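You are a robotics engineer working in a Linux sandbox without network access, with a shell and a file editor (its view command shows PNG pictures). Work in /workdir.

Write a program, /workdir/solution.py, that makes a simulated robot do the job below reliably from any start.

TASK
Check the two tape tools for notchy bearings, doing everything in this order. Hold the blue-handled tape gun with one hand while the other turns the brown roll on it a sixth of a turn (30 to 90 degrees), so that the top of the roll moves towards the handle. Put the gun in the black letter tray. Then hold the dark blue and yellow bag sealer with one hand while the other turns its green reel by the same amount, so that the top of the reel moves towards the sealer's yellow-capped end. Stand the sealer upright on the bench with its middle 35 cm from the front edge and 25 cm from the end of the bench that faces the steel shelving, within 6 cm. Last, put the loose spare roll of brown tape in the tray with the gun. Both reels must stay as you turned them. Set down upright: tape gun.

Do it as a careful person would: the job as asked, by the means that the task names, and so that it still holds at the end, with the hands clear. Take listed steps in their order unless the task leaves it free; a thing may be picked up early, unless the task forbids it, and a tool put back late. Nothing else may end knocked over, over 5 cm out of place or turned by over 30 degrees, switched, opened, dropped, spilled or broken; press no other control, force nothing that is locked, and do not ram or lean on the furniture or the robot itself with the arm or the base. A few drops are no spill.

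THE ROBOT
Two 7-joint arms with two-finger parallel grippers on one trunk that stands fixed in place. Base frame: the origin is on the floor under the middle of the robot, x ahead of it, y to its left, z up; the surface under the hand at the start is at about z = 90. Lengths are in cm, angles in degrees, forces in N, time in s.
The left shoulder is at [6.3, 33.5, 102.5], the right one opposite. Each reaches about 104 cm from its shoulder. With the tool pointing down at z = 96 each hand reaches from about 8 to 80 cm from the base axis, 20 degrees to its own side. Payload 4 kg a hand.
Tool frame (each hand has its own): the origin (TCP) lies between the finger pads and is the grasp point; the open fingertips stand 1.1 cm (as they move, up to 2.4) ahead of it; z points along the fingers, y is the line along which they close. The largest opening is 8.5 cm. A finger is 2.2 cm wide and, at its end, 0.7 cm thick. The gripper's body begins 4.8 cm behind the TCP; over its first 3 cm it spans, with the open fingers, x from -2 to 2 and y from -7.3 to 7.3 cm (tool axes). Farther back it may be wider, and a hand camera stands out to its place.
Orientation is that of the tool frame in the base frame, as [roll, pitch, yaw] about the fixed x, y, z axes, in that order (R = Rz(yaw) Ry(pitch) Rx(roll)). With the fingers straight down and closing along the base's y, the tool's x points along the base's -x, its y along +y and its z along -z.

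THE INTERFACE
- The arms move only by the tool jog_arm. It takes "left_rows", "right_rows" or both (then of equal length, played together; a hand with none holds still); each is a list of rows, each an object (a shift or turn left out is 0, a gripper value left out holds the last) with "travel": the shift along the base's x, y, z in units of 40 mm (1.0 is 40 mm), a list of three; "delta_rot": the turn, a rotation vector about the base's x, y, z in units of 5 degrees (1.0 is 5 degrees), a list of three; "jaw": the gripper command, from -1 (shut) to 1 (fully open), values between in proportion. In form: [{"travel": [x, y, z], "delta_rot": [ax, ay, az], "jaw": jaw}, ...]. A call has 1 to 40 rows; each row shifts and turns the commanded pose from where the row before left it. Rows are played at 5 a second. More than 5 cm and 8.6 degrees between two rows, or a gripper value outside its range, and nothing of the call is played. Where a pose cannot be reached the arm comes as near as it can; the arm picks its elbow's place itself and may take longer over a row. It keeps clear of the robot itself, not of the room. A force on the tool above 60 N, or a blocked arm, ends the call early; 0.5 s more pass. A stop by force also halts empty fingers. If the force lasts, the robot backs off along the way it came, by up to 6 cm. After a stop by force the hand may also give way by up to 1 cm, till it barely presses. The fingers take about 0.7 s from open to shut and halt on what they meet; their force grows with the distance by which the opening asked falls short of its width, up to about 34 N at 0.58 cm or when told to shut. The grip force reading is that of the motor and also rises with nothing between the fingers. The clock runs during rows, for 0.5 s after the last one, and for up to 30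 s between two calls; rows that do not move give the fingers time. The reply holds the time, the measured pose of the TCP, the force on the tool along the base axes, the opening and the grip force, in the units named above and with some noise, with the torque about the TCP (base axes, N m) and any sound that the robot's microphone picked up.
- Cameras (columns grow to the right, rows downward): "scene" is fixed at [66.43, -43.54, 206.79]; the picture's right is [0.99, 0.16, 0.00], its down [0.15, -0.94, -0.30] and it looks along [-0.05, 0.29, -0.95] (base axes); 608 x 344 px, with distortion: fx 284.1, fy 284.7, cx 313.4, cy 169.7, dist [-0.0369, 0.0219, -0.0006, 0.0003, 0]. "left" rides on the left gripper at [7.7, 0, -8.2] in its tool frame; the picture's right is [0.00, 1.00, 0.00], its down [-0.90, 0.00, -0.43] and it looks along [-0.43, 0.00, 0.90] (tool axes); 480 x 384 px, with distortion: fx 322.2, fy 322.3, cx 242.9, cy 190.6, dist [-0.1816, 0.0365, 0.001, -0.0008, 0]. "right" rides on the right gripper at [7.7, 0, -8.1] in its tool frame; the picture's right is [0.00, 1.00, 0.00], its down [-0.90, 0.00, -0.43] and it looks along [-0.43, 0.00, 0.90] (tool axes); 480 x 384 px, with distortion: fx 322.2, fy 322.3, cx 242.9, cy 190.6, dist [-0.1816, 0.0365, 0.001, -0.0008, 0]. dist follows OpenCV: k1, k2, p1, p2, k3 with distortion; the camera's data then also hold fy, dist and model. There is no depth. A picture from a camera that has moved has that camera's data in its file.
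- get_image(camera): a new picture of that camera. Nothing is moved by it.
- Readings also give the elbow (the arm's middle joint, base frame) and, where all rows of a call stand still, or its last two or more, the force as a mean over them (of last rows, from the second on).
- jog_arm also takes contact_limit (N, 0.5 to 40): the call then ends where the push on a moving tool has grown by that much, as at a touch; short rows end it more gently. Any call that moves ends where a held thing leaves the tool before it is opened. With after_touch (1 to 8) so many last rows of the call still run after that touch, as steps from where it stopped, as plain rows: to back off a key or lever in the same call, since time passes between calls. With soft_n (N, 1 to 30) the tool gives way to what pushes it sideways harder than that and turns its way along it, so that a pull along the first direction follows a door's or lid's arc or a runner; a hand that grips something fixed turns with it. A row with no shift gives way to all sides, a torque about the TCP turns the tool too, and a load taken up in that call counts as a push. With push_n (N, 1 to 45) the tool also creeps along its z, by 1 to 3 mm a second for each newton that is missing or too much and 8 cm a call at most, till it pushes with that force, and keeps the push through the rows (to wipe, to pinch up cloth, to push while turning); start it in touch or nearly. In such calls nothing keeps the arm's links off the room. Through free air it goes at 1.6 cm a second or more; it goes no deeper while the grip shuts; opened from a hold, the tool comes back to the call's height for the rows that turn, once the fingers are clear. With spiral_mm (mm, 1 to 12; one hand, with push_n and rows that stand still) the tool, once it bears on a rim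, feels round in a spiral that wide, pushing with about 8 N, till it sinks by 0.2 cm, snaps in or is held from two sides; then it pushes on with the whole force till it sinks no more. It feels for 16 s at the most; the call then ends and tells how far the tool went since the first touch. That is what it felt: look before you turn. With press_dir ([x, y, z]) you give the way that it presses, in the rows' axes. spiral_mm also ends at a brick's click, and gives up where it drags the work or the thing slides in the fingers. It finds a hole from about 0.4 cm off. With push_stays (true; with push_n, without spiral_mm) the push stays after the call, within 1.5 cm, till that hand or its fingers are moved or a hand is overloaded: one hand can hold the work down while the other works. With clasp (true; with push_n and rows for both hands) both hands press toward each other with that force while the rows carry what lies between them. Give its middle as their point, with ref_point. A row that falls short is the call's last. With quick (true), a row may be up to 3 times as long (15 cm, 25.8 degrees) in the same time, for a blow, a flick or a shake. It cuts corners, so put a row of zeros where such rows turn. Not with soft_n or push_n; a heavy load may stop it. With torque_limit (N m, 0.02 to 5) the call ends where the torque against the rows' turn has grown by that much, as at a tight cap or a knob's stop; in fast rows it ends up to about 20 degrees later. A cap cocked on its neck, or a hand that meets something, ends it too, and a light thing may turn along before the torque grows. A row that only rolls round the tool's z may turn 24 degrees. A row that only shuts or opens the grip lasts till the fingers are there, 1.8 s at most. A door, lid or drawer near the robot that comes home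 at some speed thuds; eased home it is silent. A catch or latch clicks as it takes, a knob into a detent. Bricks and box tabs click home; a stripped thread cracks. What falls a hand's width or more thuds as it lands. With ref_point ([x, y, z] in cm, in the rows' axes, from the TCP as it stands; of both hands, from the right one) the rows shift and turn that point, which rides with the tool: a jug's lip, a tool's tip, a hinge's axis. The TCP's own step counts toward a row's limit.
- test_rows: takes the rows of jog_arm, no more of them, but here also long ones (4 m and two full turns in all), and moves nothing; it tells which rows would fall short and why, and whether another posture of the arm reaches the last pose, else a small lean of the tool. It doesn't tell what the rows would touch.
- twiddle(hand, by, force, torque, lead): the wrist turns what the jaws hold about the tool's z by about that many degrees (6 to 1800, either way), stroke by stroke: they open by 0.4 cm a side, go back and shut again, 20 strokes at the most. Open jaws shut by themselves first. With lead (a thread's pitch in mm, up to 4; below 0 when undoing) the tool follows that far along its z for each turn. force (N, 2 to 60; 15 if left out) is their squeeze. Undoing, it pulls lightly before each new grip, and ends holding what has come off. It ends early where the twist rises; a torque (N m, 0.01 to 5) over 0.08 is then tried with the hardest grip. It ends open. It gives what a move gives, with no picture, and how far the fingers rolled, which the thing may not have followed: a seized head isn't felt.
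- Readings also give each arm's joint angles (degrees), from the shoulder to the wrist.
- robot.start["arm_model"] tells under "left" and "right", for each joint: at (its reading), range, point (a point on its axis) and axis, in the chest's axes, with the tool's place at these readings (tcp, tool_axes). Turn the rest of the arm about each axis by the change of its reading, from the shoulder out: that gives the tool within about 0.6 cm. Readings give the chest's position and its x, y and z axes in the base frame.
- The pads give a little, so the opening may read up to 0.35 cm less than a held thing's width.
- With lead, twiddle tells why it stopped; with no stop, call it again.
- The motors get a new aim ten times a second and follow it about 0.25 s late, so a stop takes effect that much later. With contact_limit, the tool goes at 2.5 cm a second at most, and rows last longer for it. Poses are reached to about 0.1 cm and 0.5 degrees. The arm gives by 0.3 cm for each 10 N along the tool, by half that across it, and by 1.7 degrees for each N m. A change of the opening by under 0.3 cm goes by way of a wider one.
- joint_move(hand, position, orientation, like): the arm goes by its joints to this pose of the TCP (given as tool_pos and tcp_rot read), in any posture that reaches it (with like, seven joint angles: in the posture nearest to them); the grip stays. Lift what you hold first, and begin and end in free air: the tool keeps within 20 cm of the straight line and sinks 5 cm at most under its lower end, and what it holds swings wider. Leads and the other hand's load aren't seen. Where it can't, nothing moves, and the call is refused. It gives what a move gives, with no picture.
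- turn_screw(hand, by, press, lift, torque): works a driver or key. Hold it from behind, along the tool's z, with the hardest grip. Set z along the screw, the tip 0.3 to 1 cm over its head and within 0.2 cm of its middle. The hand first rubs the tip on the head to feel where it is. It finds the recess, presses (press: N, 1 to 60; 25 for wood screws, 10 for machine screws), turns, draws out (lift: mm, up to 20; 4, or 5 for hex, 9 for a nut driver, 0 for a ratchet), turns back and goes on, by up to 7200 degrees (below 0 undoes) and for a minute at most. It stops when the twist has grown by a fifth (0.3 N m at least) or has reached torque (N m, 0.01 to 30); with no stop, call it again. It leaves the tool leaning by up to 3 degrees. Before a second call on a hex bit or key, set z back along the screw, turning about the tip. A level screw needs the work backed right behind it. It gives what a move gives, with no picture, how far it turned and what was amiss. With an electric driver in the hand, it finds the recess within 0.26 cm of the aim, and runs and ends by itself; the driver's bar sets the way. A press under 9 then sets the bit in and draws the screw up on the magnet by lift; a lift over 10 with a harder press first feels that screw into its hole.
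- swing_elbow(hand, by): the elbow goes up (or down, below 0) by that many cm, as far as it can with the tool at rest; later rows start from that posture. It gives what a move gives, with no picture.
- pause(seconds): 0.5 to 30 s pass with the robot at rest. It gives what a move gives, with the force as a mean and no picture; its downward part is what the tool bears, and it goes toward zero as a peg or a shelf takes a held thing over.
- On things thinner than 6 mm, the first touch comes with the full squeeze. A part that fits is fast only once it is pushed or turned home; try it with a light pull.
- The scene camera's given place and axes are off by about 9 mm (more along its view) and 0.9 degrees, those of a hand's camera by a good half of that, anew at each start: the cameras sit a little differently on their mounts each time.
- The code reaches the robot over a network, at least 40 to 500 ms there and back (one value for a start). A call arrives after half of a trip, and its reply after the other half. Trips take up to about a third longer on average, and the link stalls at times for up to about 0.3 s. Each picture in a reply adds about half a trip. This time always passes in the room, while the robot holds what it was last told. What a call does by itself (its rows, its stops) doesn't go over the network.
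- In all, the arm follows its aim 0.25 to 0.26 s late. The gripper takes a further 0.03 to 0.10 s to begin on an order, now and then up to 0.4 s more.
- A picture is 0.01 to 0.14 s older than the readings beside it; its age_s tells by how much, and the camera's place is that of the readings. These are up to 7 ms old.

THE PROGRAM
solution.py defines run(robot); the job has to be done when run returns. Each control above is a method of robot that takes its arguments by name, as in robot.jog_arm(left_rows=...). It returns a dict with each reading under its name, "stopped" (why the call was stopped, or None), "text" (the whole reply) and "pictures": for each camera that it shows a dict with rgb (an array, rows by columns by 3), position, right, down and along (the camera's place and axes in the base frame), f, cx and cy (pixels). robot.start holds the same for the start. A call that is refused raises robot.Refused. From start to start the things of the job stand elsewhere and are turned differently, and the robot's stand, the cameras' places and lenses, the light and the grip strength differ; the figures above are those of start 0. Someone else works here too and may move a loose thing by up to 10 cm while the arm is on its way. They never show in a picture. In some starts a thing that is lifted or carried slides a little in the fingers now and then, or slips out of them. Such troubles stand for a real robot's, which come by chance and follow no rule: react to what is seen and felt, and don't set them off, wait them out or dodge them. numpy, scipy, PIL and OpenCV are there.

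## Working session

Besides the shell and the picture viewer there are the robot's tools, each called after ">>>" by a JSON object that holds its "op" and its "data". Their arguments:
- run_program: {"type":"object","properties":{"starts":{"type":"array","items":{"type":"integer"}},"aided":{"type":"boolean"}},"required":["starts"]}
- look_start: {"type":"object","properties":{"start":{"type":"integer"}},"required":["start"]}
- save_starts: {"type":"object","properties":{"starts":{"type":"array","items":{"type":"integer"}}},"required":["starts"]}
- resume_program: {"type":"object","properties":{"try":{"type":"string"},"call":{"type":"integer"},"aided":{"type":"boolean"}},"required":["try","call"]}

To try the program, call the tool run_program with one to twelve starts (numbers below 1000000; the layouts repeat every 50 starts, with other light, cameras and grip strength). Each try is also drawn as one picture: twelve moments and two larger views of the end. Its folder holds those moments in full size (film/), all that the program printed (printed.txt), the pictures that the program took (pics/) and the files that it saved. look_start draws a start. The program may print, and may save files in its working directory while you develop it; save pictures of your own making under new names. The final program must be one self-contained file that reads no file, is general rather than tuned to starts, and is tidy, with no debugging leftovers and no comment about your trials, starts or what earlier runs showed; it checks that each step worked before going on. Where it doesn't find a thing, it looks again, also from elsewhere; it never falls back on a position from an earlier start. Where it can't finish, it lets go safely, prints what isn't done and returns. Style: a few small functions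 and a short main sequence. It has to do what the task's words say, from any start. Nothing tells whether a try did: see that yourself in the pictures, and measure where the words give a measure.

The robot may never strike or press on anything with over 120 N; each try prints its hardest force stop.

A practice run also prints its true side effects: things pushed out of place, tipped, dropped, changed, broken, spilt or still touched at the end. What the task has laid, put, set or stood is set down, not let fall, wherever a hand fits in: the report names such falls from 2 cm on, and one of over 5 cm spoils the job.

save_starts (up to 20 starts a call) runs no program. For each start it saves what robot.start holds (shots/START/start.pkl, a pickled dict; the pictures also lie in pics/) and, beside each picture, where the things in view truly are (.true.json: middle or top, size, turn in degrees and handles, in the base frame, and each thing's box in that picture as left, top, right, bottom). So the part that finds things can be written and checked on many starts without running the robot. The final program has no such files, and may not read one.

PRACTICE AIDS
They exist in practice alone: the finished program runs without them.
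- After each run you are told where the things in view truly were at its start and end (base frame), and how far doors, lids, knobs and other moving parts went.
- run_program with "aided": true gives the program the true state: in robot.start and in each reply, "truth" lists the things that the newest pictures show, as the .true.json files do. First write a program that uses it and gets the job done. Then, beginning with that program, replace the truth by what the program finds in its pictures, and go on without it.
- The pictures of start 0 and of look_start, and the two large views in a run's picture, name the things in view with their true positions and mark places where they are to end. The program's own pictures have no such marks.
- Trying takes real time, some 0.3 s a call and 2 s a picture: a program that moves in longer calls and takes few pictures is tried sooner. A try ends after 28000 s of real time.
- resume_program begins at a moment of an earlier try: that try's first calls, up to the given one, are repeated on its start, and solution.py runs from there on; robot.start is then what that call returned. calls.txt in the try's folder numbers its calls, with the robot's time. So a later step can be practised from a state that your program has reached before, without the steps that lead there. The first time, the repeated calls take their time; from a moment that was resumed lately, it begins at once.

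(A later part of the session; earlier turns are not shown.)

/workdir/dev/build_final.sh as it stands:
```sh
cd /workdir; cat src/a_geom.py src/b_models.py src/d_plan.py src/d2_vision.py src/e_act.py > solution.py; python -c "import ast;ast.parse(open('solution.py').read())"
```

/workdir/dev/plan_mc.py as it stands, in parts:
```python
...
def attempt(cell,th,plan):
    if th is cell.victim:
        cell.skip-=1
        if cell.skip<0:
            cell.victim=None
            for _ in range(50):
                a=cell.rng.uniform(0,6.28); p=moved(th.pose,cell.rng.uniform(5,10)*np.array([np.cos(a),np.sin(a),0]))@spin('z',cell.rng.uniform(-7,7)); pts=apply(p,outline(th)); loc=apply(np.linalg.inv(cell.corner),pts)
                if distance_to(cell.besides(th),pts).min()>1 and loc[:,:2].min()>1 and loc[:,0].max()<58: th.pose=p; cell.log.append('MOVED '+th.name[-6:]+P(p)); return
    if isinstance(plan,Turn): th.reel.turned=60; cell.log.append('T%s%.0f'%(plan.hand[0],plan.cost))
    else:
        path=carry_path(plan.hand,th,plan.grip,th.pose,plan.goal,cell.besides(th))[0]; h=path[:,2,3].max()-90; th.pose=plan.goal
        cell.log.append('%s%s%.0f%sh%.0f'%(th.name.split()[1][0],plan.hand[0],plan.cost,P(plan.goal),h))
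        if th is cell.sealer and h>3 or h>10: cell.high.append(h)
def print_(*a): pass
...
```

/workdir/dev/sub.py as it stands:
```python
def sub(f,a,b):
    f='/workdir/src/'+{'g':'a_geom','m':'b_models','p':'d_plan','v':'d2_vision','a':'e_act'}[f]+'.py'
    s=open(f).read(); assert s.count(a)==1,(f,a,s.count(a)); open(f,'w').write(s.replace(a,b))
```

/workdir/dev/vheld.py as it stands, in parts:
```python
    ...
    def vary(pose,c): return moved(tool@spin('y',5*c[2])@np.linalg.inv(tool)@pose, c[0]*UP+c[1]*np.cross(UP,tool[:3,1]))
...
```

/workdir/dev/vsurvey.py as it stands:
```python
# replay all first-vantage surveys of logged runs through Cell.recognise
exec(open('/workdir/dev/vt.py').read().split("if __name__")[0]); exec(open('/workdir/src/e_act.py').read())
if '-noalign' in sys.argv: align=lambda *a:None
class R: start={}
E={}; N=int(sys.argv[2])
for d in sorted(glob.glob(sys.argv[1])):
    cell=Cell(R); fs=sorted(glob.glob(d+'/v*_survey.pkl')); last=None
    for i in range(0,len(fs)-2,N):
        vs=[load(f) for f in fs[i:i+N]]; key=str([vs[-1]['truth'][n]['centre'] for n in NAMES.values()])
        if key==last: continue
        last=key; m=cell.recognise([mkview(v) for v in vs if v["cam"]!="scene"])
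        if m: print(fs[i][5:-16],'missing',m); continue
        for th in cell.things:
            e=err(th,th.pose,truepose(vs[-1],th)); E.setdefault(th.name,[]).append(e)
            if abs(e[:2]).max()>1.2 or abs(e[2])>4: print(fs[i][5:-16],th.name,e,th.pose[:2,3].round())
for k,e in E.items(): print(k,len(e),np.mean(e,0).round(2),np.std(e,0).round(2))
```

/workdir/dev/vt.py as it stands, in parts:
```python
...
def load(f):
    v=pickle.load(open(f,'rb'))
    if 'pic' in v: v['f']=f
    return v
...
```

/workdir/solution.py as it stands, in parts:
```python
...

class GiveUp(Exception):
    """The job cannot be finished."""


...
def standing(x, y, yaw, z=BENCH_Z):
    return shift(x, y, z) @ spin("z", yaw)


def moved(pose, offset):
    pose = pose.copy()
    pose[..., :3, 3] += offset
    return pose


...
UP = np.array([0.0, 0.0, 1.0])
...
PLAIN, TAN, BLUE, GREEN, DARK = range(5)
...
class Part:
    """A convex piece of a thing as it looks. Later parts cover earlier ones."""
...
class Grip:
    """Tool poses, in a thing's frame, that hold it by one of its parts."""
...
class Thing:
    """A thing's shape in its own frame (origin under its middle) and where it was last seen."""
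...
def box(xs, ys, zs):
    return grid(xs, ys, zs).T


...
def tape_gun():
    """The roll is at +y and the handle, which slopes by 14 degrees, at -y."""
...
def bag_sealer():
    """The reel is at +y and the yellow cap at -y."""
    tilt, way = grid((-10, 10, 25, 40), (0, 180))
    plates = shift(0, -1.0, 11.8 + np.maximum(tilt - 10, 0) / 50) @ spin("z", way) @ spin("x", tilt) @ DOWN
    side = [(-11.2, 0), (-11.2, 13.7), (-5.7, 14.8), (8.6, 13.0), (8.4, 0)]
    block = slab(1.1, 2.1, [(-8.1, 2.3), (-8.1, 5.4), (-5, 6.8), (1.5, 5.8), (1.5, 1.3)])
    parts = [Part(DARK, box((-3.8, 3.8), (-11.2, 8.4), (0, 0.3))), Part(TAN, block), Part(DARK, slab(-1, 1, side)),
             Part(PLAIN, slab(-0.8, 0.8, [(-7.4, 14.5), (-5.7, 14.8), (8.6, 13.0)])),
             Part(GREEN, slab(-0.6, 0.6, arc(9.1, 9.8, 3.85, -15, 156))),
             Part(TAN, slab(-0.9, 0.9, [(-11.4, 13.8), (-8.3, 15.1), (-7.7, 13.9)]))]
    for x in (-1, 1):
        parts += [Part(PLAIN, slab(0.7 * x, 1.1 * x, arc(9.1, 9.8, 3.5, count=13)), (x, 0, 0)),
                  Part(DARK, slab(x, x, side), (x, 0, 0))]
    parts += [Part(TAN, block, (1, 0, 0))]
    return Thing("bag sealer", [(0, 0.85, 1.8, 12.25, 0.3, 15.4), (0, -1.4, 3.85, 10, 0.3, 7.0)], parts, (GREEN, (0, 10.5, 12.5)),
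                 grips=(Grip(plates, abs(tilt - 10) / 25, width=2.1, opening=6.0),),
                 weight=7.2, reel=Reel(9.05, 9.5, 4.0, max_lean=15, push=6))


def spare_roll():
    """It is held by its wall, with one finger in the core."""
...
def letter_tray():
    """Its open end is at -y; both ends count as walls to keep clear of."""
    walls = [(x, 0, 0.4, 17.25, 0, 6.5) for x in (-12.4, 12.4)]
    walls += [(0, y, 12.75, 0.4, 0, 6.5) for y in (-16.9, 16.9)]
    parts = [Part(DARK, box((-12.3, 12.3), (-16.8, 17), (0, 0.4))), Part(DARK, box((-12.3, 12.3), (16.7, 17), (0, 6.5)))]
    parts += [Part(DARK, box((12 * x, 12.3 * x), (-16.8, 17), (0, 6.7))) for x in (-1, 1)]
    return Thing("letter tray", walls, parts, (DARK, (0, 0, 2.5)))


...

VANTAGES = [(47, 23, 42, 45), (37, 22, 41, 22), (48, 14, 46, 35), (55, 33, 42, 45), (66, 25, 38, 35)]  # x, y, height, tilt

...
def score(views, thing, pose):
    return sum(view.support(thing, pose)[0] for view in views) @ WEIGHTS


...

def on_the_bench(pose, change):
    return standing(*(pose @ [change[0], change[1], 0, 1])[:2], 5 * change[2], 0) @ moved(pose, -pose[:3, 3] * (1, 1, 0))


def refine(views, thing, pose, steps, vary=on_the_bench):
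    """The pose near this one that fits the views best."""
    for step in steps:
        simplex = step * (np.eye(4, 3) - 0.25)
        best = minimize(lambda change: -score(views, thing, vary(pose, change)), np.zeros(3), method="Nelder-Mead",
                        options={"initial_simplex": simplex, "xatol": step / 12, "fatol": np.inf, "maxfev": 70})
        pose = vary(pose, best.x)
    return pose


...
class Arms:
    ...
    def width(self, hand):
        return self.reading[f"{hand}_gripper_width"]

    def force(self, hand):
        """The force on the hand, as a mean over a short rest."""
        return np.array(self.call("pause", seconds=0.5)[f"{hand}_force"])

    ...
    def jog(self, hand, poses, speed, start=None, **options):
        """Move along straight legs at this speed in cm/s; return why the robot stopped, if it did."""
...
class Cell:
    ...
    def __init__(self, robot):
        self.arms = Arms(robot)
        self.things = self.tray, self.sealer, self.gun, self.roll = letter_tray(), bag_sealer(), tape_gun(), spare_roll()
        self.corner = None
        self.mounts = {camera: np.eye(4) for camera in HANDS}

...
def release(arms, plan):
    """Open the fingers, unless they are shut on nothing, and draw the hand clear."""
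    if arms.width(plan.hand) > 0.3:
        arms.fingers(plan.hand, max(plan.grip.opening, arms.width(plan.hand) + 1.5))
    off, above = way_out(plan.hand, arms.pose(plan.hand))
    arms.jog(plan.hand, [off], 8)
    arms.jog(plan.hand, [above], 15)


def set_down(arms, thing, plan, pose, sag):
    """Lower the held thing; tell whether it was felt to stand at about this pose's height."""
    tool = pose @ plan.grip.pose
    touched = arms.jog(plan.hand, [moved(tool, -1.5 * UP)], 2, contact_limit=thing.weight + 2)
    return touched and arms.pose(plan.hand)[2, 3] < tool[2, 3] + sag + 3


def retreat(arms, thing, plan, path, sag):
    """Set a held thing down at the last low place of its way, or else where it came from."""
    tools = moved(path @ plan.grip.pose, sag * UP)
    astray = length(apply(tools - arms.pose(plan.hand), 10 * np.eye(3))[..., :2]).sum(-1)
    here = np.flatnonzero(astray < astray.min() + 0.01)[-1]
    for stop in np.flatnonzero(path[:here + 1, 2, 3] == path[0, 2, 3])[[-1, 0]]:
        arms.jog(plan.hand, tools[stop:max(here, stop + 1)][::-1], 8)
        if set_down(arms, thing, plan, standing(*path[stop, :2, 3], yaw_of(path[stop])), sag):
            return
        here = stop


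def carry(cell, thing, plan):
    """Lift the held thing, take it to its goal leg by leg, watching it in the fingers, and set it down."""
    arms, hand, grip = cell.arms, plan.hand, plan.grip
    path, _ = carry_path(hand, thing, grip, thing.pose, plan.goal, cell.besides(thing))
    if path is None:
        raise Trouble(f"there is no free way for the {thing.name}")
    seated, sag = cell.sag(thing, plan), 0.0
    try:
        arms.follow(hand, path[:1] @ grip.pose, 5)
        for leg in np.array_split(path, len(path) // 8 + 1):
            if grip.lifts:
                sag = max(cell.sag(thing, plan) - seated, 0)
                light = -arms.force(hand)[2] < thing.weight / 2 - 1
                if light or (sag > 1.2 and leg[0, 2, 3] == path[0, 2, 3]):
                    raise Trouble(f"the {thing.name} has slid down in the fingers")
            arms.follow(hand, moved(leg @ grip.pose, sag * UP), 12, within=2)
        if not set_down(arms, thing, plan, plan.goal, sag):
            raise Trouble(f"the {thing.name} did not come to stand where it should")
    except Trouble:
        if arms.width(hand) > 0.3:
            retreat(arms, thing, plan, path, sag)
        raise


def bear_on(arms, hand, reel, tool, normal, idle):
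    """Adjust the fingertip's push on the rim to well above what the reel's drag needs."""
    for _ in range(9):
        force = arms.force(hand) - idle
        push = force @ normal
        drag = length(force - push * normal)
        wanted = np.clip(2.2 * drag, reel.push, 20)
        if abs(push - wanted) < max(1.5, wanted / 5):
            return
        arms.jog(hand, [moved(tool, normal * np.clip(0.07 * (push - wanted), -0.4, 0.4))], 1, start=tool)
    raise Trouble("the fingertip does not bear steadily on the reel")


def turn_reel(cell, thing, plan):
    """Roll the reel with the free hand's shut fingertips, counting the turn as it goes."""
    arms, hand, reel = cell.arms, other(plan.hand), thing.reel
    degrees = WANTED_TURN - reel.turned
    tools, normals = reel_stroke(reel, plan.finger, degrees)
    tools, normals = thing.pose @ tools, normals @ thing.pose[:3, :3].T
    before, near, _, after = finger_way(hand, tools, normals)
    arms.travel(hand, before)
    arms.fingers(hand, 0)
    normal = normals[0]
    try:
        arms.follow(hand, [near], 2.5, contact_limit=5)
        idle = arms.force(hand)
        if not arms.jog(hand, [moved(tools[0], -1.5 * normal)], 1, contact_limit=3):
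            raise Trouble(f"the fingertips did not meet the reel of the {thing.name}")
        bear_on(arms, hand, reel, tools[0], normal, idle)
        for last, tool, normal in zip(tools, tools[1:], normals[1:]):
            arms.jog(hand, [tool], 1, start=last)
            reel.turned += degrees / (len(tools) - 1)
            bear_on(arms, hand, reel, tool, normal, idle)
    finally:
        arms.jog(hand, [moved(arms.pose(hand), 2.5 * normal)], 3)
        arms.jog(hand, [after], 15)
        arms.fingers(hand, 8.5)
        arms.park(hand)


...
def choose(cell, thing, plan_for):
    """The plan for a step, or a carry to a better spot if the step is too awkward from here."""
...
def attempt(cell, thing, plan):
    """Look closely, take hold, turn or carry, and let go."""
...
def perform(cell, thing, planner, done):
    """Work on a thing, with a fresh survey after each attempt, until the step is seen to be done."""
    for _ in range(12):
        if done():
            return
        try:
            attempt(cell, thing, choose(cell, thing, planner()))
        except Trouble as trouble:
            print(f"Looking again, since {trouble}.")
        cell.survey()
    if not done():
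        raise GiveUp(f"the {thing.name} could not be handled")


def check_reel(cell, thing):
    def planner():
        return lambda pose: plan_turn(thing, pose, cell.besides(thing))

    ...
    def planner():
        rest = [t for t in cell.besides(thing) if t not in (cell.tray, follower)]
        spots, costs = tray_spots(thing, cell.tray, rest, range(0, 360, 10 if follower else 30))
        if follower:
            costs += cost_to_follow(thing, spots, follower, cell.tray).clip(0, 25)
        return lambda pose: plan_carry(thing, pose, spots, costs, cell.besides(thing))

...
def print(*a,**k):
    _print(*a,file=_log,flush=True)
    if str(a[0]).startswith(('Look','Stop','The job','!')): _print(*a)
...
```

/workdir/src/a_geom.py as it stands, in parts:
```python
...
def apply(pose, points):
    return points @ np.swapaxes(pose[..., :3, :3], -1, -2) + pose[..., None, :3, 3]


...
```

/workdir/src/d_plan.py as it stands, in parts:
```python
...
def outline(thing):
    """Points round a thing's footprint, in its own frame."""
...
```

View /workdir/dev/out.png

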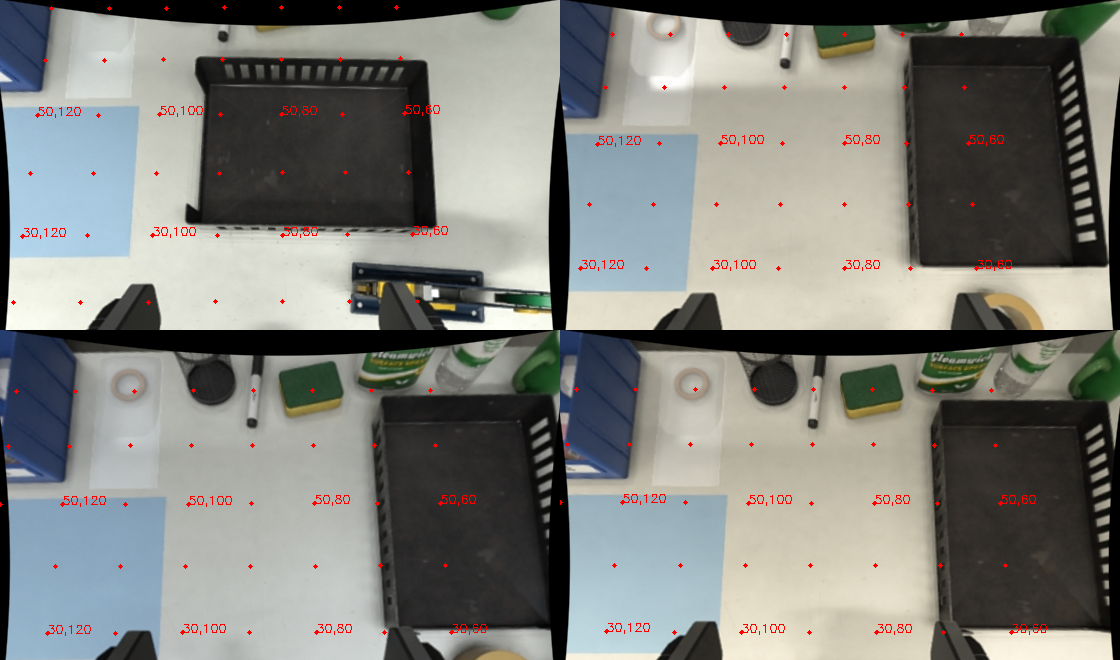

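```bash
cd /workdir; python - <<'E'
s=open('dev/plan_mc.py').read()
s=s.replace("h=path[:,2,3].max()-90; th.pose=plan.goal","h=path[:,2,3].max()-90; th.pose=plan.goal\n        loc=np.linalg.inv(cell.corner)@path; fp=apply(loc,outline(th)); lo=loc[:,:2,3].min(); hi=fp[...,0].max()\n        if lo<4 and lo<loc[0,0,3]-.5 or hi>61: cell.log.append('OUT%.0f/%.0f/%.0f'%(lo,hi,fp[-1,:,0].max()))")
open('dev/plan_mc.py','w').write(s)
E
export OMP_NUM_THREADS=1; (timeout 560 python dev/plan_mc.py 'range(0,50)' -v > /tmp/mc1.txt &) ; timeout 560 python dev/plan_mc.py 'range(300,350)' -v > /tmp/mc2.txt; sleep 10; tail -qn1 /tmp/mc1.txt /tmp/mc2.txt; grep -ohE "FAIL|OUT\S+ \S+" /tmp/mc1.txt /tmp/mc2.txt | tr '\n' ';'
```

```text
n 50 fails 0 high 48 relays 45 205s
n 50 fails 0 high 48 relays 45 229s
OUT3/47/47 sr4(80,-35,120)h8;OUT3/46/46 sr4(75,-25,135)h8;OUT15/61/61 gl7(89,4,-120)h9;OUT3/47/47 sr4(80,-35,120)h8;OUT3/46/46 sr4(75,-25,135)h8;OUT15/61/61 gl7(89,4,-120)h9;
```

```bash
cd /workdir; python - <<'E'
exec(open('/workdir/dev/sub.py').read())
sub('g','''class GiveUp(Exception):''','''class Dropped(Trouble):
    """A thing has left the fingers before it was set down."""


class GiveUp(Exception):''')
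sub('v','def refine(views, thing, pose, steps, vary=on_the_bench):','def refine(views, thing, pose, steps):')
sub('v','''        best = minimize(lambda change: -score(views, thing, vary(pose, change)), np.zeros(3), method="Nelder-Mead",
                        options={"initial_simplex": simplex, "xatol": step / 12, "fatol": np.inf, "maxfev": 70})
        pose = vary(pose, best.x)''','''        best = minimize(lambda change: -score(views, thing, nudged(pose, change)), np.zeros(3), method="Nelder-Mead",
                        options={"initial_simplex": simplex, "xatol": step / 12, "fatol": np.inf, "maxfev": 70})
        pose = nudged(pose, best.x)''')
sub('v','''def on_the_bench(pose, change):
    return standing(*(pose @ [change[0], change[1], 0, 1])[:2], 5 * change[2], 0) @ moved(pose, -pose[:3, 3] * (1, 1, 0))
''','''def nudged(pose, change):
    return pose @ standing(change[0], change[1], 5 * change[2], 0)
''')
sub('a','''    def force(self, hand):''','''    def shut_on_nothing(self, hand):
        return self.width(hand) < 0.3

    def force(self, hand):''')
sub('a','''    if arms.width(plan.hand) > 0.3:
        arms.fingers''','''    if not arms.shut_on_nothing(plan.hand):
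        arms.fingers''')
sub('a','''    touched = arms.jog(plan.hand, [moved(tool, -1.5 * UP)], 2, contact_limit=thing.weight + 2)
    return touched and arms.pose(plan.hand)[2, 3] < tool[2, 3] + sag + 3
''','''    touched = arms.jog(plan.hand, [moved(tool, -1.5 * UP)], 2, contact_limit=thing.weight + 2)
    return touched and not arms.shut_on_nothing(plan.hand) and arms.pose(plan.hand)[2, 3] < tool[2, 3] + sag + 3
''')
sub('a','''        arms.jog(plan.hand, tools[stop:max(here, stop + 1)][::-1], 8)
''','''        if arms.shut_on_nothing(plan.hand):
            return
        arms.jog(plan.hand, tools[stop:max(here, stop + 1)][::-1], 8)
''')
sub('a','''        if arms.width(hand) > 0.3:
            retreat(arms, thing, plan, path, sag)
        raise
''','''        retreat(arms, thing, plan, path, sag)
        if arms.shut_on_nothing(hand):
            raise Dropped(f"the {thing.name} has slipped out of the fingers") from None
        raise
''')
sub('a','''    """Work on a thing, with a fresh survey after each attempt, until the step is seen to be done."""
    for _ in range(12):
        if done():
            return
        try:
            attempt(cell, thing, choose(cell, thing, planner()))
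        except Trouble as trouble:
            print(f"Looking again, since {trouble}.")
''','''    """Work on a thing, with a fresh survey after each attempt, until the step is seen to be done.
    A thing that has merely fallen into its place is taken again and set down properly."""
    dropped = False
    for _ in range(12):
        if done() and not dropped:
            return
        try:
            attempt(cell, thing, choose(cell, thing, planner()))
            dropped = False
        except Trouble as trouble:
            print(f"Looking again, since {trouble}.")
            dropped = isinstance(trouble, Dropped)
''')
sub('a','''    """Adjust the fingertip's push on the rim to well above what the reel's drag needs."""''','''    """Adjust the fingertip's push on the rim to well above what the reel's drag needs; return the drag."""''')
sub('a','''        if abs(push - wanted) < max(1.5, wanted / 5):
            return
''','''        if abs(push - wanted) < max(1.5, wanted / 5):
            return drag
''')
sub('a','''    normal = normals[0]
    try:''','''    normal, drags = normals[0], []
    try:''')
sub('a','''            bear_on(arms, hand, reel, tool, normal, idle)
    finally:''','''            drags.append(bear_on(arms, hand, reel, tool, normal, idle))
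        print(f"The reel of the {thing.name} turned with a drag of {min(drags):.1f} to {max(drags):.1f} N at its rim.")
    finally:''')
E
sed -i 's/on_the_bench/nudged/g' dev/*.py; sh dev/build_final.sh; awk 'length>120{print FILENAME": "FNR": "length}' solution.py; python -m pyflakes solution.py 2>&1 | head; python - <<'E'
import pickle,numpy as np
print(np.ptp([pickle.load(open(f'/workdir/shots/{s}/start.pkl','rb'))['chest position'] for s in range(50)],axis=0))
E
```

```text
solution.py: 197: 130
solution.py: 216: 121
solution.py: 325: 123
solution.py: 942: 121
python3.13: No module named pyflakes
[0.04 0.05 0.04]
```

```bash
cd /workdir; python - <<'E'
exec(open('/workdir/dev/sub.py').read())
sub('m','''    return Thing("bag sealer", [(0, 0.85, 1.8, 12.25, 0.3, 15.4), (0, -1.4, 3.85, 10, 0.3, 7.0)], parts, (GREEN, (0, 10.5, 12.5)),
                 grips=(Grip(plates, abs(tilt - 10) / 25, width=2.1, opening=6.0),),
''','''    return Thing("bag sealer", [(0, 0.85, 1.8, 12.25, 0.3, 15.4), (0, -1.4, 3.85, 10, 0.3, 7.0)], parts,
                 (GREEN, (0, 10.5, 12.5)), grips=(Grip(plates, abs(tilt - 10) / 25, width=2.1, opening=6.0),),
''')
sub('m','''    parts = [Part(DARK, box((-12.3, 12.3), (-16.8, 17), (0, 0.4))), Part(DARK, box((-12.3, 12.3), (16.7, 17), (0, 6.5)))]
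''','''    parts = [Part(DARK, box((-12.3, 12.3), (-16.8, 17), (0, 0.4))),
             Part(DARK, box((-12.3, 12.3), (16.7, 17), (0, 6.5)))]
''')
sub('p','''VANTAGES = [(47, 23, 42, 45), (37, 22, 41, 22), (48, 14, 46, 35), (55, 33, 42, 45), (66, 25, 38, 35)]  # x, y, height, tilt''',
'''# x, y, height and tilt of the left hand; the first two show the far and the near part of the bench
VANTAGES = [(47, 23, 42, 45), (37, 22, 41, 22), (48, 14, 46, 35), (55, 33, 42, 45), (66, 25, 38, 35)]''')
sub('a','''        self.things = self.tray, self.sealer, self.gun, self.roll = letter_tray(), bag_sealer(), tape_gun(), spare_roll()
''','''        self.things = letter_tray(), bag_sealer(), tape_gun(), spare_roll()
        self.tray, self.sealer, self.gun, self.roll = self.things
''')
E
sh dev/build_final.sh; awk 'length>120{print FILENAME": "FNR": "length}' solution.py; OMP_NUM_THREADS=1 python dev/vsurvey.py 'runs/018_start78' 4; cp solution.py dev/final_v5.py
```

```text
letter tray 7 [ 0.51 -0.08 -0.12] [0.02 0.09 0.31]
bag sealer 7 [-0.1   0.16 -0.62] [0.04 0.09 0.31]
tape gun 7 [0.39 0.01 1.01] [0.12 0.27 0.68]
spare roll 7 [-0.2   0.32  0.  ] [0.02 0.06 0.  ]
```

>>> {"op": "run_program", "data": {"starts": [83,84,85,86,88,89,90,91,92,93,94,95]}}

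```text
start 83: the program ran to its end; ended at 646 s after 402 calls; force stops 0; side effects: none; picture: runs/019_start83/film.png
truly, at the start (base frame, cm): tape gun middle [61.3, -21.6, 97.5], turned 16.0 degrees; tape gun reel middle [58.7, -13.7, 100.2], turned to 0.0 degrees (shut 0.0, open 360.0); card tray top [87.0, 2.0, 90.4], turned -90.0 degrees; bag neck sealer middle [64.5, 31.4, 97.7], turned -149.0 degrees; sealer tape reel middle [69.3, 23.7, 99.5], turned to -0.0 degrees (shut 0.0, open 360.0); packing bench end top [83.5, -33.5, 90.0], turned -90.0 degrees; parcel tape roll middle [46.7, -3.8, 92.4], turned -104.0 degrees; returns card tray middle [87.0, 2.0, 93.2], turned -90.0 degrees; tape gun roller middle [59.7, -15.9, 91.7], turned to -0.0 degrees (shut 0.0, open 360.0); sealer tape arm middle [61.9, 35.8, 97.2], turned to -0.0 degrees (shut 0.0, open 20.0)
truly, at the end (base frame, cm): tape gun middle [87.6, -1.7, 97.9], turned -71.0 degrees; tape gun reel middle [95.4, 1.2, 100.6], turned to 63.0 degrees (shut 0.0, open 360.0); card tray top [87.0, 2.0, 90.4], turned -90.0 degrees; bag neck sealer middle [75.3, -30.1, 97.7], turned 121.0 degrees; sealer tape reel middle [67.4, -34.8, 99.5], turned to 60.6 degrees (shut 0.0, open 360.0); packing bench end top [83.5, -33.5, 90.0], turned -90.0 degrees; parcel tape roll middle [79.7, 5.6, 92.8], turned -114.0 degrees; returns card tray middle [87.0, 2.0, 93.2], turned -90.0 degrees
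truly, parts that move: tape gun reel turns from 0 (shut) to 360 (open) degrees: 0 at the start, -0.3 to 63 on the way, 63 at the end; sealer tape reel turns from 0 (shut) to 360 (open) degrees: -0 at the start, -0 to 62.5 on the way, 60.6 at the end; tape gun roller turns from 0 (shut) to 360 (open) degrees: -0 at the start, -4.1 to 32.5 on the way, -0.3 at the end; sealer tape arm turns from 0 (shut) to 20 (open) degrees: -0 at the start, -0 to -0 on the way, -0 at the end; spray bottle trigger turns from 0 (shut) to 20 (open) degrees: -0 at the start, -0 to -0 on the way, -0 at the end
The reel of the tape gun turned with a drag of 1.5 to 5.2 N at its rim.
Looking again, since the bag sealer has slid down in the fingers.
The reel of the bag sealer turned with a drag of 0.7 to 2.2 N at its rim.
Looking again, since the bag sealer has been moved.
Looking again, since the bag sealer has slid down in the fingers.
The job is done.

start 84: the program ran to its end; ended at 524 s after 325 calls; force stops 0; side effects: none; picture: runs/019_start84/film.png
truly, at the start (base frame, cm): tape gun middle [60.3, -13.3, 97.5], turned 0.0 degrees; tape gun reel middle [60.0, -5.0, 100.2], turned to 0.0 degrees (shut 0.0, open 360.0); card tray top [85.6, 10.5, 90.4], turned 89.0 degrees; bag neck sealer middle [47.1, 33.2, 97.7], turned 178.0 degrees; sealer tape reel middle [46.8, 24.1, 99.5], turned to -0.0 degrees (shut 0.0, open 360.0); packing bench end top [83.5, -28.5, 90.0], turned -90.0 degrees; parcel tape roll middle [48.6, -11.5, 92.4], turned -105.0 degrees; returns card tray middle [85.6, 10.5, 93.2], turned 89.0 degrees; sealer tape arm middle [47.2, 38.3, 97.2], turned to -0.0 degrees (shut 0.0, open 20.0)
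truly, at the end (base frame, cm): tape gun middle [87.4, 6.8, 97.9], turned -72.0 degrees; tape gun reel middle [95.2, 9.8, 100.6], turned to 61.3 degrees (shut 0.0, open 360.0); card tray top [85.6, 10.5, 90.4], turned 89.0 degrees; bag neck sealer middle [75.5, -25.0, 97.7], turned 151.0 degrees; sealer tape reel middle [71.0, -32.9, 99.5], turned to 57.9 degrees (shut 0.0, open 360.0); packing bench end top [83.5, -28.5, 90.0], turned -90.0 degrees; parcel tape roll middle [79.2, 14.7, 92.8], turned -124.0 degrees; returns card tray middle [85.6, 10.5, 93.2], turned 89.0 degrees
truly, parts that move: tape gun reel turns from 0 (shut) to 360 (open) degrees: 0 at the start, -0.8 to 61.3 on the way, 61.3 at the end; sealer tape reel turns from 0 (shut) to 360 (open) degrees: -0 at the start, -2.8 to 59 on the way, 57.9 at the end; sealer tape arm turns from 0 (shut) to 20 (open) degrees: -0 at the start, -0 to -0 on the way, -0 at the end; tape gun roller turns from 0 (shut) to 360 (open) degrees: -0 at the start, -0 to 7.2 on the way, 7.2 at the end
The reel of the tape gun turned with a drag of 2.3 to 6.6 N at its rim.
Looking again, since the bag sealer has been moved.
The reel of the bag sealer turned with a drag of 0.6 to 1.6 N at its rim.
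Looking again, since the spare roll has slid down in the fingers.
The job is done.

start 85: the program ran to its end; ended at 638 s after 327 calls; force stops 0; side effects: none; picture: runs/019_start85/film.png
truly, at the start (base frame, cm): tape gun middle [60.1, -20.2, 97.5], turned -5.0 degrees; tape gun reel middle [60.5, -11.9, 100.2], turned to 0.0 degrees (shut 0.0, open 360.0); card tray top [80.1, 13.7, 90.4], turned 11.0 degrees; bag neck sealer middle [45.0, 25.4, 97.7], turned 169.0 degrees; sealer tape reel middle [43.2, 16.5, 99.5], turned to -0.0 degrees (shut 0.0, open 360.0); packing bench end top [83.5, -28.5, 90.0], turned -90.0 degrees; parcel tape roll middle [53.9, 4.6, 92.4], turned 19.0 degrees; returns card tray middle [80.1, 13.7, 93.2], turned 11.0 degrees; sealer tape arm middle [46.1, 30.4, 97.2], turned to -0.0 degrees (shut 0.0, open 20.0)
truly, at the end (base frame, cm): tape gun middle [78.6, 16.1, 97.9], turned -29.0 degrees; tape gun reel middle [82.3, 23.5, 100.6], turned to 62.3 degrees (shut 0.0, open 360.0); card tray top [80.1, 13.7, 90.4], turned 11.0 degrees; bag neck sealer middle [75.3, -24.5, 97.7], turned 121.0 degrees; sealer tape reel middle [67.4, -29.2, 99.5], turned to 60.9 degrees (shut 0.0, open 360.0); packing bench end top [83.5, -28.5, 90.0], turned -90.0 degrees; parcel tape roll middle [83.0, 6.0, 92.8], turned 31.0 degrees; returns card tray middle [80.1, 13.7, 93.2], turned 11.0 degrees
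truly, parts that move: tape gun reel turns from 0 (shut) to 360 (open) degrees: 0 at the start, -2 to 62.3 on the way, 62.3 at the end; sealer tape reel turns from 0 (shut) to 360 (open) degrees: -0 at the start, -0.9 to 62.9 on the way, 60.9 at the end; sealer tape arm turns from 0 (shut) to 20 (open) degrees: -0 at the start, -0 to -0 on the way, -0 at the end; tape gun roller turns from 0 (shut) to 360 (open) degrees: -0 at the start, -1.1 to 38.2 on the way, 7 at the end; spray bottle trigger turns from 0 (shut) to 20 (open) degrees: -0 at the start, -0 to -0 on the way, -0 at the end
The reel of the tape gun turned with a drag of 0.5 to 6.4 N at its rim.
The reel of the bag sealer turned with a drag of 0.7 to 1.2 N at its rim.
Looking again, since the bag sealer has been moved.
Looking again, since the bag sealer has slid down in the fingers.
The job is done.

start 86: the program ran to its end; ended at 459 s after 295 calls; force stops 0; side effects: none; picture: runs/019_start86/film.png
truly, at the start (base frame, cm): tape gun middle [62.7, -23.6, 97.5], turned 54.0 degrees; tape gun reel middle [55.8, -19.0, 100.2], turned to 0.0 degrees (shut 0.0, open 360.0); card tray top [87.0, 2.0, 90.4], turned -90.0 degrees; bag neck sealer middle [55.8, 23.7, 97.7], turned 151.0 degrees; sealer tape reel middle [51.4, 15.8, 99.5], turned to -0.0 degrees (shut 0.0, open 360.0); packing bench end top [83.5, -33.5, 90.0], turned -90.0 degrees; parcel tape roll middle [60.8, 2.2, 92.4], turned 16.0 degrees; returns card tray middle [87.0, 2.0, 93.2], turned -90.0 degrees; tape gun roller middle [58.0, -20.1, 91.7], turned to -0.0 degrees (shut 0.0, open 360.0)
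truly, at the end (base frame, cm): tape gun middle [87.8, 6.0, 97.9], turned -110.0 degrees; tape gun reel middle [95.7, 3.4, 100.6], turned to 63.3 degrees (shut 0.0, open 360.0); card tray top [87.0, 2.0, 90.4], turned -90.0 degrees; bag neck sealer middle [75.2, -29.9, 97.7], turned 135.0 degrees; sealer tape reel middle [68.8, -36.3, 99.5], turned to 58.2 degrees (shut 0.0, open 360.0); packing bench end top [83.5, -33.5, 90.0], turned -90.0 degrees; parcel tape roll middle [79.6, -1.0, 92.8], turned 17.0 degrees; returns card tray middle [87.0, 2.0, 93.2], turned -90.0 degrees
truly, parts that move: tape gun reel turns from 0 (shut) to 360 (open) degrees: 0 at the start, -0.1 to 63.3 on the way, 63.3 at the end; sealer tape reel turns from 0 (shut) to 360 (open) degrees: -0 at the start, -3.2 to 63 on the way, 58.2 at the end; tape gun roller turns from 0 (shut) to 360 (open) degrees: -0 at the start, -7.8 to 21.7 on the way, -0.9 at the end; sealer tape arm turns from 0 (shut) to 20 (open) degrees: -0 at the start, -0 to -0 on the way, -0 at the end
The reel of the tape gun turned with a drag of 1.9 to 4.7 N at its rim.
The reel of the bag sealer turned with a drag of 0.3 to 1.8 N at its rim.
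The job is done.

start 88: the program ran to its end; ended at 538 s after 310 calls; force stops 0; side effects: none; picture: runs/019_start88/film.png
truly, at the start (base frame, cm): tape gun middle [56.2, -26.2, 97.5], turned 17.0 degrees; tape gun reel middle [53.4, -18.3, 100.2], turned to 0.0 degrees (shut 0.0, open 360.0); card tray top [78.7, 4.1, 90.4], turned -177.0 degrees; bag neck sealer middle [46.4, 21.4, 97.7], turned 97.0 degrees; sealer tape reel middle [37.4, 20.3, 99.5], turned to -0.0 degrees (shut 0.0, open 360.0); packing bench end top [78.5, -38.5, 90.0], turned -90.0 degrees; parcel tape roll middle [42.4, 1.2, 92.4], turned -120.0 degrees; returns card tray middle [78.7, 4.1, 93.2], turned -177.0 degrees
truly, at the end (base frame, cm): tape gun middle [77.7, 8.7, 97.9], turned -37.0 degrees; tape gun reel middle [82.4, 15.6, 100.6], turned to 58.6 degrees (shut 0.0, open 360.0); card tray top [78.7, 4.1, 90.4], turned -177.0 degrees; bag neck sealer middle [70.5, -35.3, 97.7], turned 150.0 degrees; sealer tape reel middle [66.0, -43.2, 99.5], turned to 58.8 degrees (shut 0.0, open 360.0); packing bench end top [78.5, -38.5, 90.0], turned -90.0 degrees; parcel tape roll middle [79.5, -3.5, 92.8], turned -63.0 degrees; returns card tray middle [78.7, 4.1, 93.2], turned -177.0 degrees
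truly, parts that move: tape gun reel turns from 0 (shut) to 360 (open) degrees: 0 at the start, -0.3 to 58.6 on the way, 58.6 at the end; sealer tape reel turns from 0 (shut) to 360 (open) degrees: -0 at the start, -2 to 62 on the way, 58.8 at the end; sealer tape arm turns from 0 (shut) to 20 (open) degrees: -0 at the start, -0 to -0 on the way, -0 at the end; tape gun roller turns from 0 (shut) to 360 (open) degrees: -0 at the start, -8 to 32 on the way, -8 at the end
The reel of the tape gun turned with a drag of 3.0 to 8.2 N at its rim.
The reel of the bag sealer turned with a drag of 0.3 to 1.6 N at its rim.
The job is done.

start 89: the program ran to its end; ended at 442 s after 273 calls; force stops 0; side effects: none; picture: runs/019_start89/film.png
truly, at the start (base frame, cm): tape gun middle [46.5, -21.6, 97.5], turned 61.0 degrees; tape gun reel middle [39.1, -17.9, 100.2], turned to 0.0 degrees (shut 0.0, open 360.0); card tray top [73.9, 4.0, 90.4], turned 177.0 degrees; bag neck sealer middle [47.5, 22.9, 97.7], turned 160.0 degrees; sealer tape reel middle [44.3, 14.4, 99.5], turned to -0.0 degrees (shut 0.0, open 360.0); packing bench end top [78.5, -38.5, 90.0], turned -90.0 degrees; parcel tape roll middle [52.1, -2.4, 92.4], turned 167.0 degrees; returns card tray middle [73.9, 4.0, 93.2], turned 177.0 degrees; tape gun roller middle [41.3, -18.7, 91.7], turned to -0.0 degrees (shut 0.0, open 360.0)
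truly, at the end (base frame, cm): tape gun middle [69.6, 4.3, 97.9], turned -13.0 degrees; tape gun reel middle [71.2, 12.5, 100.6], turned to 61.6 degrees (shut 0.0, open 360.0); card tray top [73.9, 4.0, 90.4], turned 177.0 degrees; bag neck sealer middle [69.9, -35.3, 97.7], turned 134.0 degrees; sealer tape reel middle [63.4, -41.7, 99.5], turned to 59.9 degrees (shut 0.0, open 360.0); packing bench end top [78.5, -38.5, 90.0], turned -90.0 degrees; parcel tape roll middle [77.9, -2.4, 92.8], turned 170.0 degrees; returns card tray middle [73.9, 4.0, 93.2], turned 177.0 degrees
truly, parts that move: tape gun reel turns from 0 (shut) to 360 (open) degrees: 0 at the start, -0.1 to 61.6 on the way, 61.6 at the end; sealer tape reel turns from 0 (shut) to 360 (open) degrees: -0 at the start, -1.2 to 63.4 on the way, 59.9 at the end; tape gun roller turns from 0 (shut) to 360 (open) degrees: -0 at the start, -1.1 to 19.6 on the way, -1.1 at the end; sealer tape arm turns from 0 (shut) to 20 (open) degrees: -0 at the start, -0 to -0 on the way, -0 at the end
The reel of the tape gun turned with a drag of 2.0 to 6.1 N at its rim.
The reel of the bag sealer turned with a drag of 0.3 to 2.4 N at its rim.
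The job is done.

start 90: the program ran to its end; ended at 469 s after 294 calls; force stops 0; side effects: none; picture: runs/019_start90/film.png
truly, at the start (base frame, cm): tape gun middle [55.3, -18.3, 97.5], turned 0.0 degrees; tape gun reel middle [55.0, -10.0, 100.2], turned to 0.0 degrees (shut 0.0, open 360.0); card tray top [77.5, 14.8, 90.4], turned -10.0 degrees; bag neck sealer middle [41.4, 28.1, 97.7], turned 162.0 degrees; sealer tape reel middle [38.6, 19.5, 99.5], turned to -0.0 degrees (shut 0.0, open 360.0); packing bench end top [78.5, -33.5, 90.0], turned -90.0 degrees; parcel tape roll middle [40.5, -16.1, 92.4], turned -169.0 degrees; returns card tray middle [77.5, 14.8, 93.2], turned -10.0 degrees; tape gun roller middle [55.3, -12.4, 91.7], turned to -0.0 degrees (shut 0.0, open 360.0)
truly, at the end (base frame, cm): tape gun middle [74.5, 17.5, 97.9], turned -30.0 degrees; tape gun reel middle [78.4, 24.9, 100.6], turned to 59.6 degrees (shut 0.0, open 360.0); bag neck sealer middle [70.2, -30.0, 97.7], turned 151.0 degrees; sealer tape reel middle [65.7, -37.9, 99.5], turned to 59.1 degrees (shut 0.0, open 360.0); parcel tape roll middle [80.2, 7.9, 92.8], turned -167.0 degrees; returns card tray middle [77.5, 14.8, 93.2], turned -10.0 degrees
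truly, parts that move: tape gun reel turns from 0 (shut) to 360 (open) degrees: 0 at the start, -1.1 to 59.6 on the way, 59.6 at the end; sealer tape reel turns from 0 (shut) to 360 (open) degrees: -0 at the start, -1.5 to 61.7 on the way, 59.1 at the end; tape gun roller turns from 0 (shut) to 360 (open) degrees: -0 at the start, -0.9 to 35.3 on the way, 6.4 at the end; sealer tape arm turns from 0 (shut) to 20 (open) degrees: -0 at the start, -0 to -0 on the way, -0 at the end
The reel of the tape gun turned with a drag of 2.3 to 6.2 N at its rim.
The reel of the bag sealer turned with a drag of 0.1 to 1.7 N at its rim.
Looking again, since the bag sealer has been moved.
The job is done.

start 91: the program ran to its end; ended at 498 s after 325 calls; force stops 0; side effects: none; picture: runs/019_start91/film.png
truly, at the start (base frame, cm): tape gun middle [68.5, -29.3, 97.5], turned -22.0 degrees; tape gun reel middle [71.3, -21.5, 100.2], turned to 0.0 degrees (shut 0.0, open 360.0); card tray top [87.0, -3.0, 90.4], turned -90.0 degrees; bag neck sealer middle [59.8, 23.4, 97.7], turned -102.0 degrees; sealer tape reel middle [68.7, 21.6, 99.5], turned to -0.0 degrees (shut 0.0, open 360.0); packing bench end top [83.5, -38.5, 90.0], turned -90.0 degrees; parcel tape roll middle [59.2, 0.0, 92.4], turned 173.0 degrees; returns card tray middle [87.0, -3.0, 93.2], turned -90.0 degrees
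truly, at the end (base frame, cm): tape gun middle [87.5, -6.9, 97.9], turned -70.0 degrees; tape gun reel middle [95.2, -3.7, 100.6], turned to 63.8 degrees (shut 0.0, open 360.0); card tray top [87.0, -3.0, 90.4], turned -90.0 degrees; bag neck sealer middle [75.5, -35.0, 97.7], turned 135.0 degrees; sealer tape reel middle [69.0, -41.5, 99.5], turned to 60.9 degrees (shut 0.0, open 360.0); packing bench end top [83.5, -38.5, 90.0], turned -90.0 degrees; parcel tape roll middle [79.2, 0.2, 92.8], turned 176.0 degrees; returns card tray middle [87.0, -3.0, 93.2], turned -90.0 degrees
truly, parts that move: tape gun reel turns from 0 (shut) to 360 (open) degrees: 0 at the start, -0.2 to 63.8 on the way, 63.8 at the end; sealer tape reel turns from 0 (shut) to 360 (open) degrees: -0 at the start, -1.2 to 61.7 on the way, 60.9 at the end; sealer tape arm turns from 0 (shut) to 20 (open) degrees: -0 at the start, -0 to -0 on the way, -0 at the end; tape gun roller turns from 0 (shut) to 360 (open) degrees: 7.2 at the start, 7.2 to 7.2 on the way, 7.2 at the end
The reel of the tape gun turned with a drag of 2.6 to 5.6 N at its rim.
Looking again, since the bag sealer has been moved.
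The reel of the bag sealer turned with a drag of 0.8 to 2.2 N at its rim.
The job is done.

start 92: the program ran to its end; ended at 576 s after 320 calls; force stops 0; side effects: none; picture: runs/019_start92/film.png
truly, at the start (base frame, cm): tape gun middle [60.3, -13.3, 97.5], turned 0.0 degrees; tape gun reel middle [60.0, -5.0, 100.2], turned to 0.0 degrees (shut 0.0, open 360.0); card tray top [87.0, 7.0, 90.4], turned -90.0 degrees; bag neck sealer middle [48.4, 25.7, 97.7], turned 133.0 degrees; sealer tape reel middle [41.7, 19.5, 99.5], turned to -0.0 degrees (shut 0.0, open 360.0); packing bench end top [83.5, -28.5, 90.0], turned -90.0 degrees; parcel tape roll middle [48.6, -7.4, 92.4], turned -154.0 degrees; returns card tray middle [87.0, 7.0, 93.2], turned -90.0 degrees; tape gun roller middle [60.3, -7.4, 91.7], turned to -0.0 degrees (shut 0.0, open 360.0)
truly, at the end (base frame, cm): tape gun middle [87.5, 3.3, 97.9], turned -70.0 degrees; tape gun reel middle [95.2, 6.4, 100.6], turned to 59.6 degrees (shut 0.0, open 360.0); bag neck sealer middle [74.1, -25.4, 97.7], turned 119.0 degrees; sealer tape reel middle [66.1, -29.9, 99.5], turned to 59.1 degrees (shut 0.0, open 360.0); packing bench end top [83.5, -28.5, 90.0], turned -90.0 degrees; parcel tape roll middle [79.6, 10.5, 92.8], turned -119.0 degrees; returns card tray middle [87.0, 7.0, 93.2], turned -90.0 degrees
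truly, parts that move: tape gun reel turns from 0 (shut) to 360 (open) degrees: 0 at the start, -0.5 to 59.6 on the way, 59.6 at the end; sealer tape reel turns from 0 (shut) to 360 (open) degrees: -0 at the start, -2.7 to 63.1 on the way, 59.1 at the end; tape gun roller turns from 0 (shut) to 360 (open) degrees: -0 at the start, -0 to 6.9 on the way, 6.9 at the end; sealer tape arm turns from 0 (shut) to 20 (open) degrees: -0 at the start, -0 to -0 on the way, -0 at the end
The reel of the tape gun turned with a drag of 1.8 to 5.1 N at its rim.
Looking again, since the bag sealer has been moved.
The reel of the bag sealer turned with a drag of 0.5 to 2.1 N at its rim.
Looking again, since the bag sealer has slid down in the fingers.
The job is done.

start 93: the program ran to its end; ended at 569 s after 342 calls; force stops 0; side effects: none; picture: runs/019_start93/film.png
truly, at the start (base frame, cm): tape gun middle [52.5, -13.3, 97.5], turned 34.0 degrees; tape gun reel middle [47.5, -6.6, 100.2], turned to 0.0 degrees (shut 0.0, open 360.0); card tray top [83.7, 10.7, 90.4], turned 19.0 degrees; bag neck sealer middle [48.9, 32.8, 97.7], turned 98.0 degrees; sealer tape reel middle [39.9, 31.5, 99.5], turned to -0.0 degrees (shut 0.0, open 360.0); packing bench end top [83.5, -28.5, 90.0], turned -90.0 degrees; parcel tape roll middle [47.6, 18.0, 92.4], turned 105.0 degrees; returns card tray middle [83.7, 10.7, 93.2], turned 19.0 degrees
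truly, at the end (base frame, cm): tape gun middle [80.1, 7.8, 97.9], turned -151.0 degrees; tape gun reel middle [84.4, 0.7, 100.6], turned to 58.6 degrees (shut 0.0, open 360.0); card tray top [83.7, 10.7, 90.4], turned 19.0 degrees; bag neck sealer middle [75.3, -24.8, 97.7], turned 120.0 degrees; sealer tape reel middle [67.4, -29.3, 99.5], turned to 58.1 degrees (shut 0.0, open 360.0); packing bench end top [83.5, -28.5, 90.0], turned -90.0 degrees; parcel tape roll middle [86.5, 16.2, 92.8], turned 171.0 degrees; returns card tray middle [83.7, 10.7, 93.2], turned 19.0 degrees
truly, parts that move: tape gun reel turns from 0 (shut) to 360 (open) degrees: 0 at the start, -0.2 to 58.6 on the way, 58.6 at the end; sealer tape reel turns from 0 (shut) to 360 (open) degrees: -0 at the start, -2 to 60 on the way, 58.1 at the end; sealer tape arm turns from 0 (shut) to 20 (open) degrees: -0 at the start, -0 to -0 on the way, -0 at the end; tape gun roller turns from 0 (shut) to 360 (open) degrees: -0 at the start, -0.7 to 29.5 on the way, 5.4 at the end
The reel of the tape gun turned with a drag of 2.1 to 6.1 N at its rim.
The reel of the bag sealer turned with a drag of 0.4 to 2.5 N at its rim.
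The job is done.

start 94: the program ran to its end; ended at 617 s after 334 calls; force stops 0; side effects: none; picture: runs/019_start94/film.png
truly, at the start (base frame, cm): tape gun middle [51.7, -29.6, 97.5], turned 44.0 degrees; tape gun reel middle [45.6, -23.9, 100.2], turned to 0.0 degrees (shut 0.0, open 360.0); card tray top [83.8, -1.4, 90.4], turned 173.0 degrees; bag neck sealer middle [52.5, 16.8, 97.7], turned 105.0 degrees; sealer tape reel middle [43.7, 14.4, 99.5], turned to -0.0 degrees (shut 0.0, open 360.0); packing bench end top [83.5, -38.5, 90.0], turned -90.0 degrees; parcel tape roll middle [62.3, -4.8, 92.4], turned 91.0 degrees; returns card tray middle [83.8, -1.4, 93.2], turned 173.0 degrees; tape gun roller middle [47.6, -25.3, 91.7], turned to -0.0 degrees (shut 0.0, open 360.0); sealer tape arm middle [57.4, 18.1, 97.2], turned to -0.0 degrees (shut 0.0, open 20.0)
truly, at the end (base frame, cm): tape gun middle [82.5, -3.1, 97.9], turned -147.0 degrees; tape gun reel middle [87.3, -10.0, 100.6], turned to 60.9 degrees (shut 0.0, open 360.0); bag neck sealer middle [75.0, -34.9, 97.7], turned 105.0 degrees; sealer tape reel middle [66.2, -37.3, 99.5], turned to 62.2 degrees (shut 0.0, open 360.0); packing bench end top [83.5, -38.5, 90.0], turned -90.0 degrees; parcel tape roll middle [88.6, 6.7, 92.8], turned 85.0 degrees; returns card tray middle [83.8, -1.4, 93.2], turned 173.0 degrees
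truly, parts that move: tape gun reel turns from 0 (shut) to 360 (open) degrees: 0 at the start, -0.1 to 60.9 on the way, 60.9 at the end; sealer tape reel turns from 0 (shut) to 360 (open) degrees: -0 at the start, -0.1 to 64.9 on the way, 62.2 at the end; tape gun roller turns from 0 (shut) to 360 (open) degrees: -0 at the start, -7.6 to 20.8 on the way, -7.5 at the end; sealer tape arm turns from 0 (shut) to 20 (open) degrees: -0 at the start, -0 to -0 on the way, -0 at the end
The reel of the tape gun turned with a drag of 2.3 to 5.8 N at its rim.
The reel of the bag sealer turned with a drag of 1.1 to 2.9 N at its rim.
Looking again, since the spare roll has slipped out of the fingers.
The job is done.

start 95: the program ran to its end; ended at 748 s after 442 calls; force stops 0; side effects: none; picture: runs/019_start95/film.png
truly, at the start (base frame, cm): tape gun middle [54.1, -3.5, 97.5], turned 64.0 degrees; tape gun reel middle [46.5, -0.1, 100.2], turned to 0.0 degrees (shut 0.0, open 360.0); card tray top [87.0, 2.0, 90.4], turned -90.0 degrees; bag neck sealer middle [77.9, 23.0, 97.7], turned -104.0 degrees; sealer tape reel middle [86.7, 20.8, 99.5], turned to -0.0 degrees (shut 0.0, open 360.0); packing bench end top [83.5, -33.5, 90.0], turned -90.0 degrees; parcel tape roll middle [45.8, 13.3, 92.4], turned 90.0 degrees; returns card tray middle [87.0, 2.0, 93.2], turned -90.0 degrees; tape gun roller middle [48.9, -0.8, 91.7], turned to -0.0 degrees (shut 0.0, open 360.0)
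truly, at the end (base frame, cm): tape gun middle [87.6, 5.9, 97.9], turned -111.0 degrees; tape gun reel middle [95.5, 3.2, 100.6], turned to 64.5 degrees (shut 0.0, open 360.0); card tray top [87.1, 2.2, 90.4], turned -91.0 degrees; bag neck sealer middle [75.0, -30.5, 97.7], turned 135.0 degrees; sealer tape reel middle [68.5, -36.9, 99.5], turned to 59.5 degrees (shut 0.0, open 360.0); packing bench end top [83.5, -33.5, 90.0], turned -90.0 degrees; parcel tape roll middle [79.5, -1.3, 92.8], turned 89.0 degrees; returns card tray middle [87.1, 2.2, 93.2], turned -91.0 degrees
truly, parts that move: tape gun reel turns from 0 (shut) to 360 (open) degrees: 0 at the start, -0.1 to 64.5 on the way, 64.5 at the end; sealer tape reel turns from 0 (shut) to 360 (open) degrees: -0 at the start, -7.4 to 59.5 on the way, 59.5 at the end; tape gun roller turns from 0 (shut) to 360 (open) degrees: -0 at the start, -7.7 to 22.8 on the way, -7.6 at the end; sealer tape arm turns from 0 (shut) to 20 (open) degrees: -0 at the start, -0 to -0 on the way, -0 at the end
The reel of the tape gun turned with a drag of 1.0 to 4.4 N at its rim.
The reel of the bag sealer turned with a drag of 1.0 to 2.9 N at its rim.
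Looking again, since the bag sealer has slid down in the fingers.
Looking again, since the spare roll has slid down in the fingers.
Looking again, since the spare roll has slipped out of the fingers.
The job is done.
```

```bash
cd /workdir; python - <<'E'
from PIL import Image
im=Image.open('/workdir/runs/019_start95/film.png'); print(im.size)
E
ls runs/019_start95/film | tr '\n' ' '
```

```text
(1280, 1000)
00_0s.png 01_31s.png 02_72s.png 03_93s.png 04_131s.png 05_173s.png 06_240s.png 07_301s.png 08_418s.png 09_517s.png 10_675s.png 11_748s.png 
```

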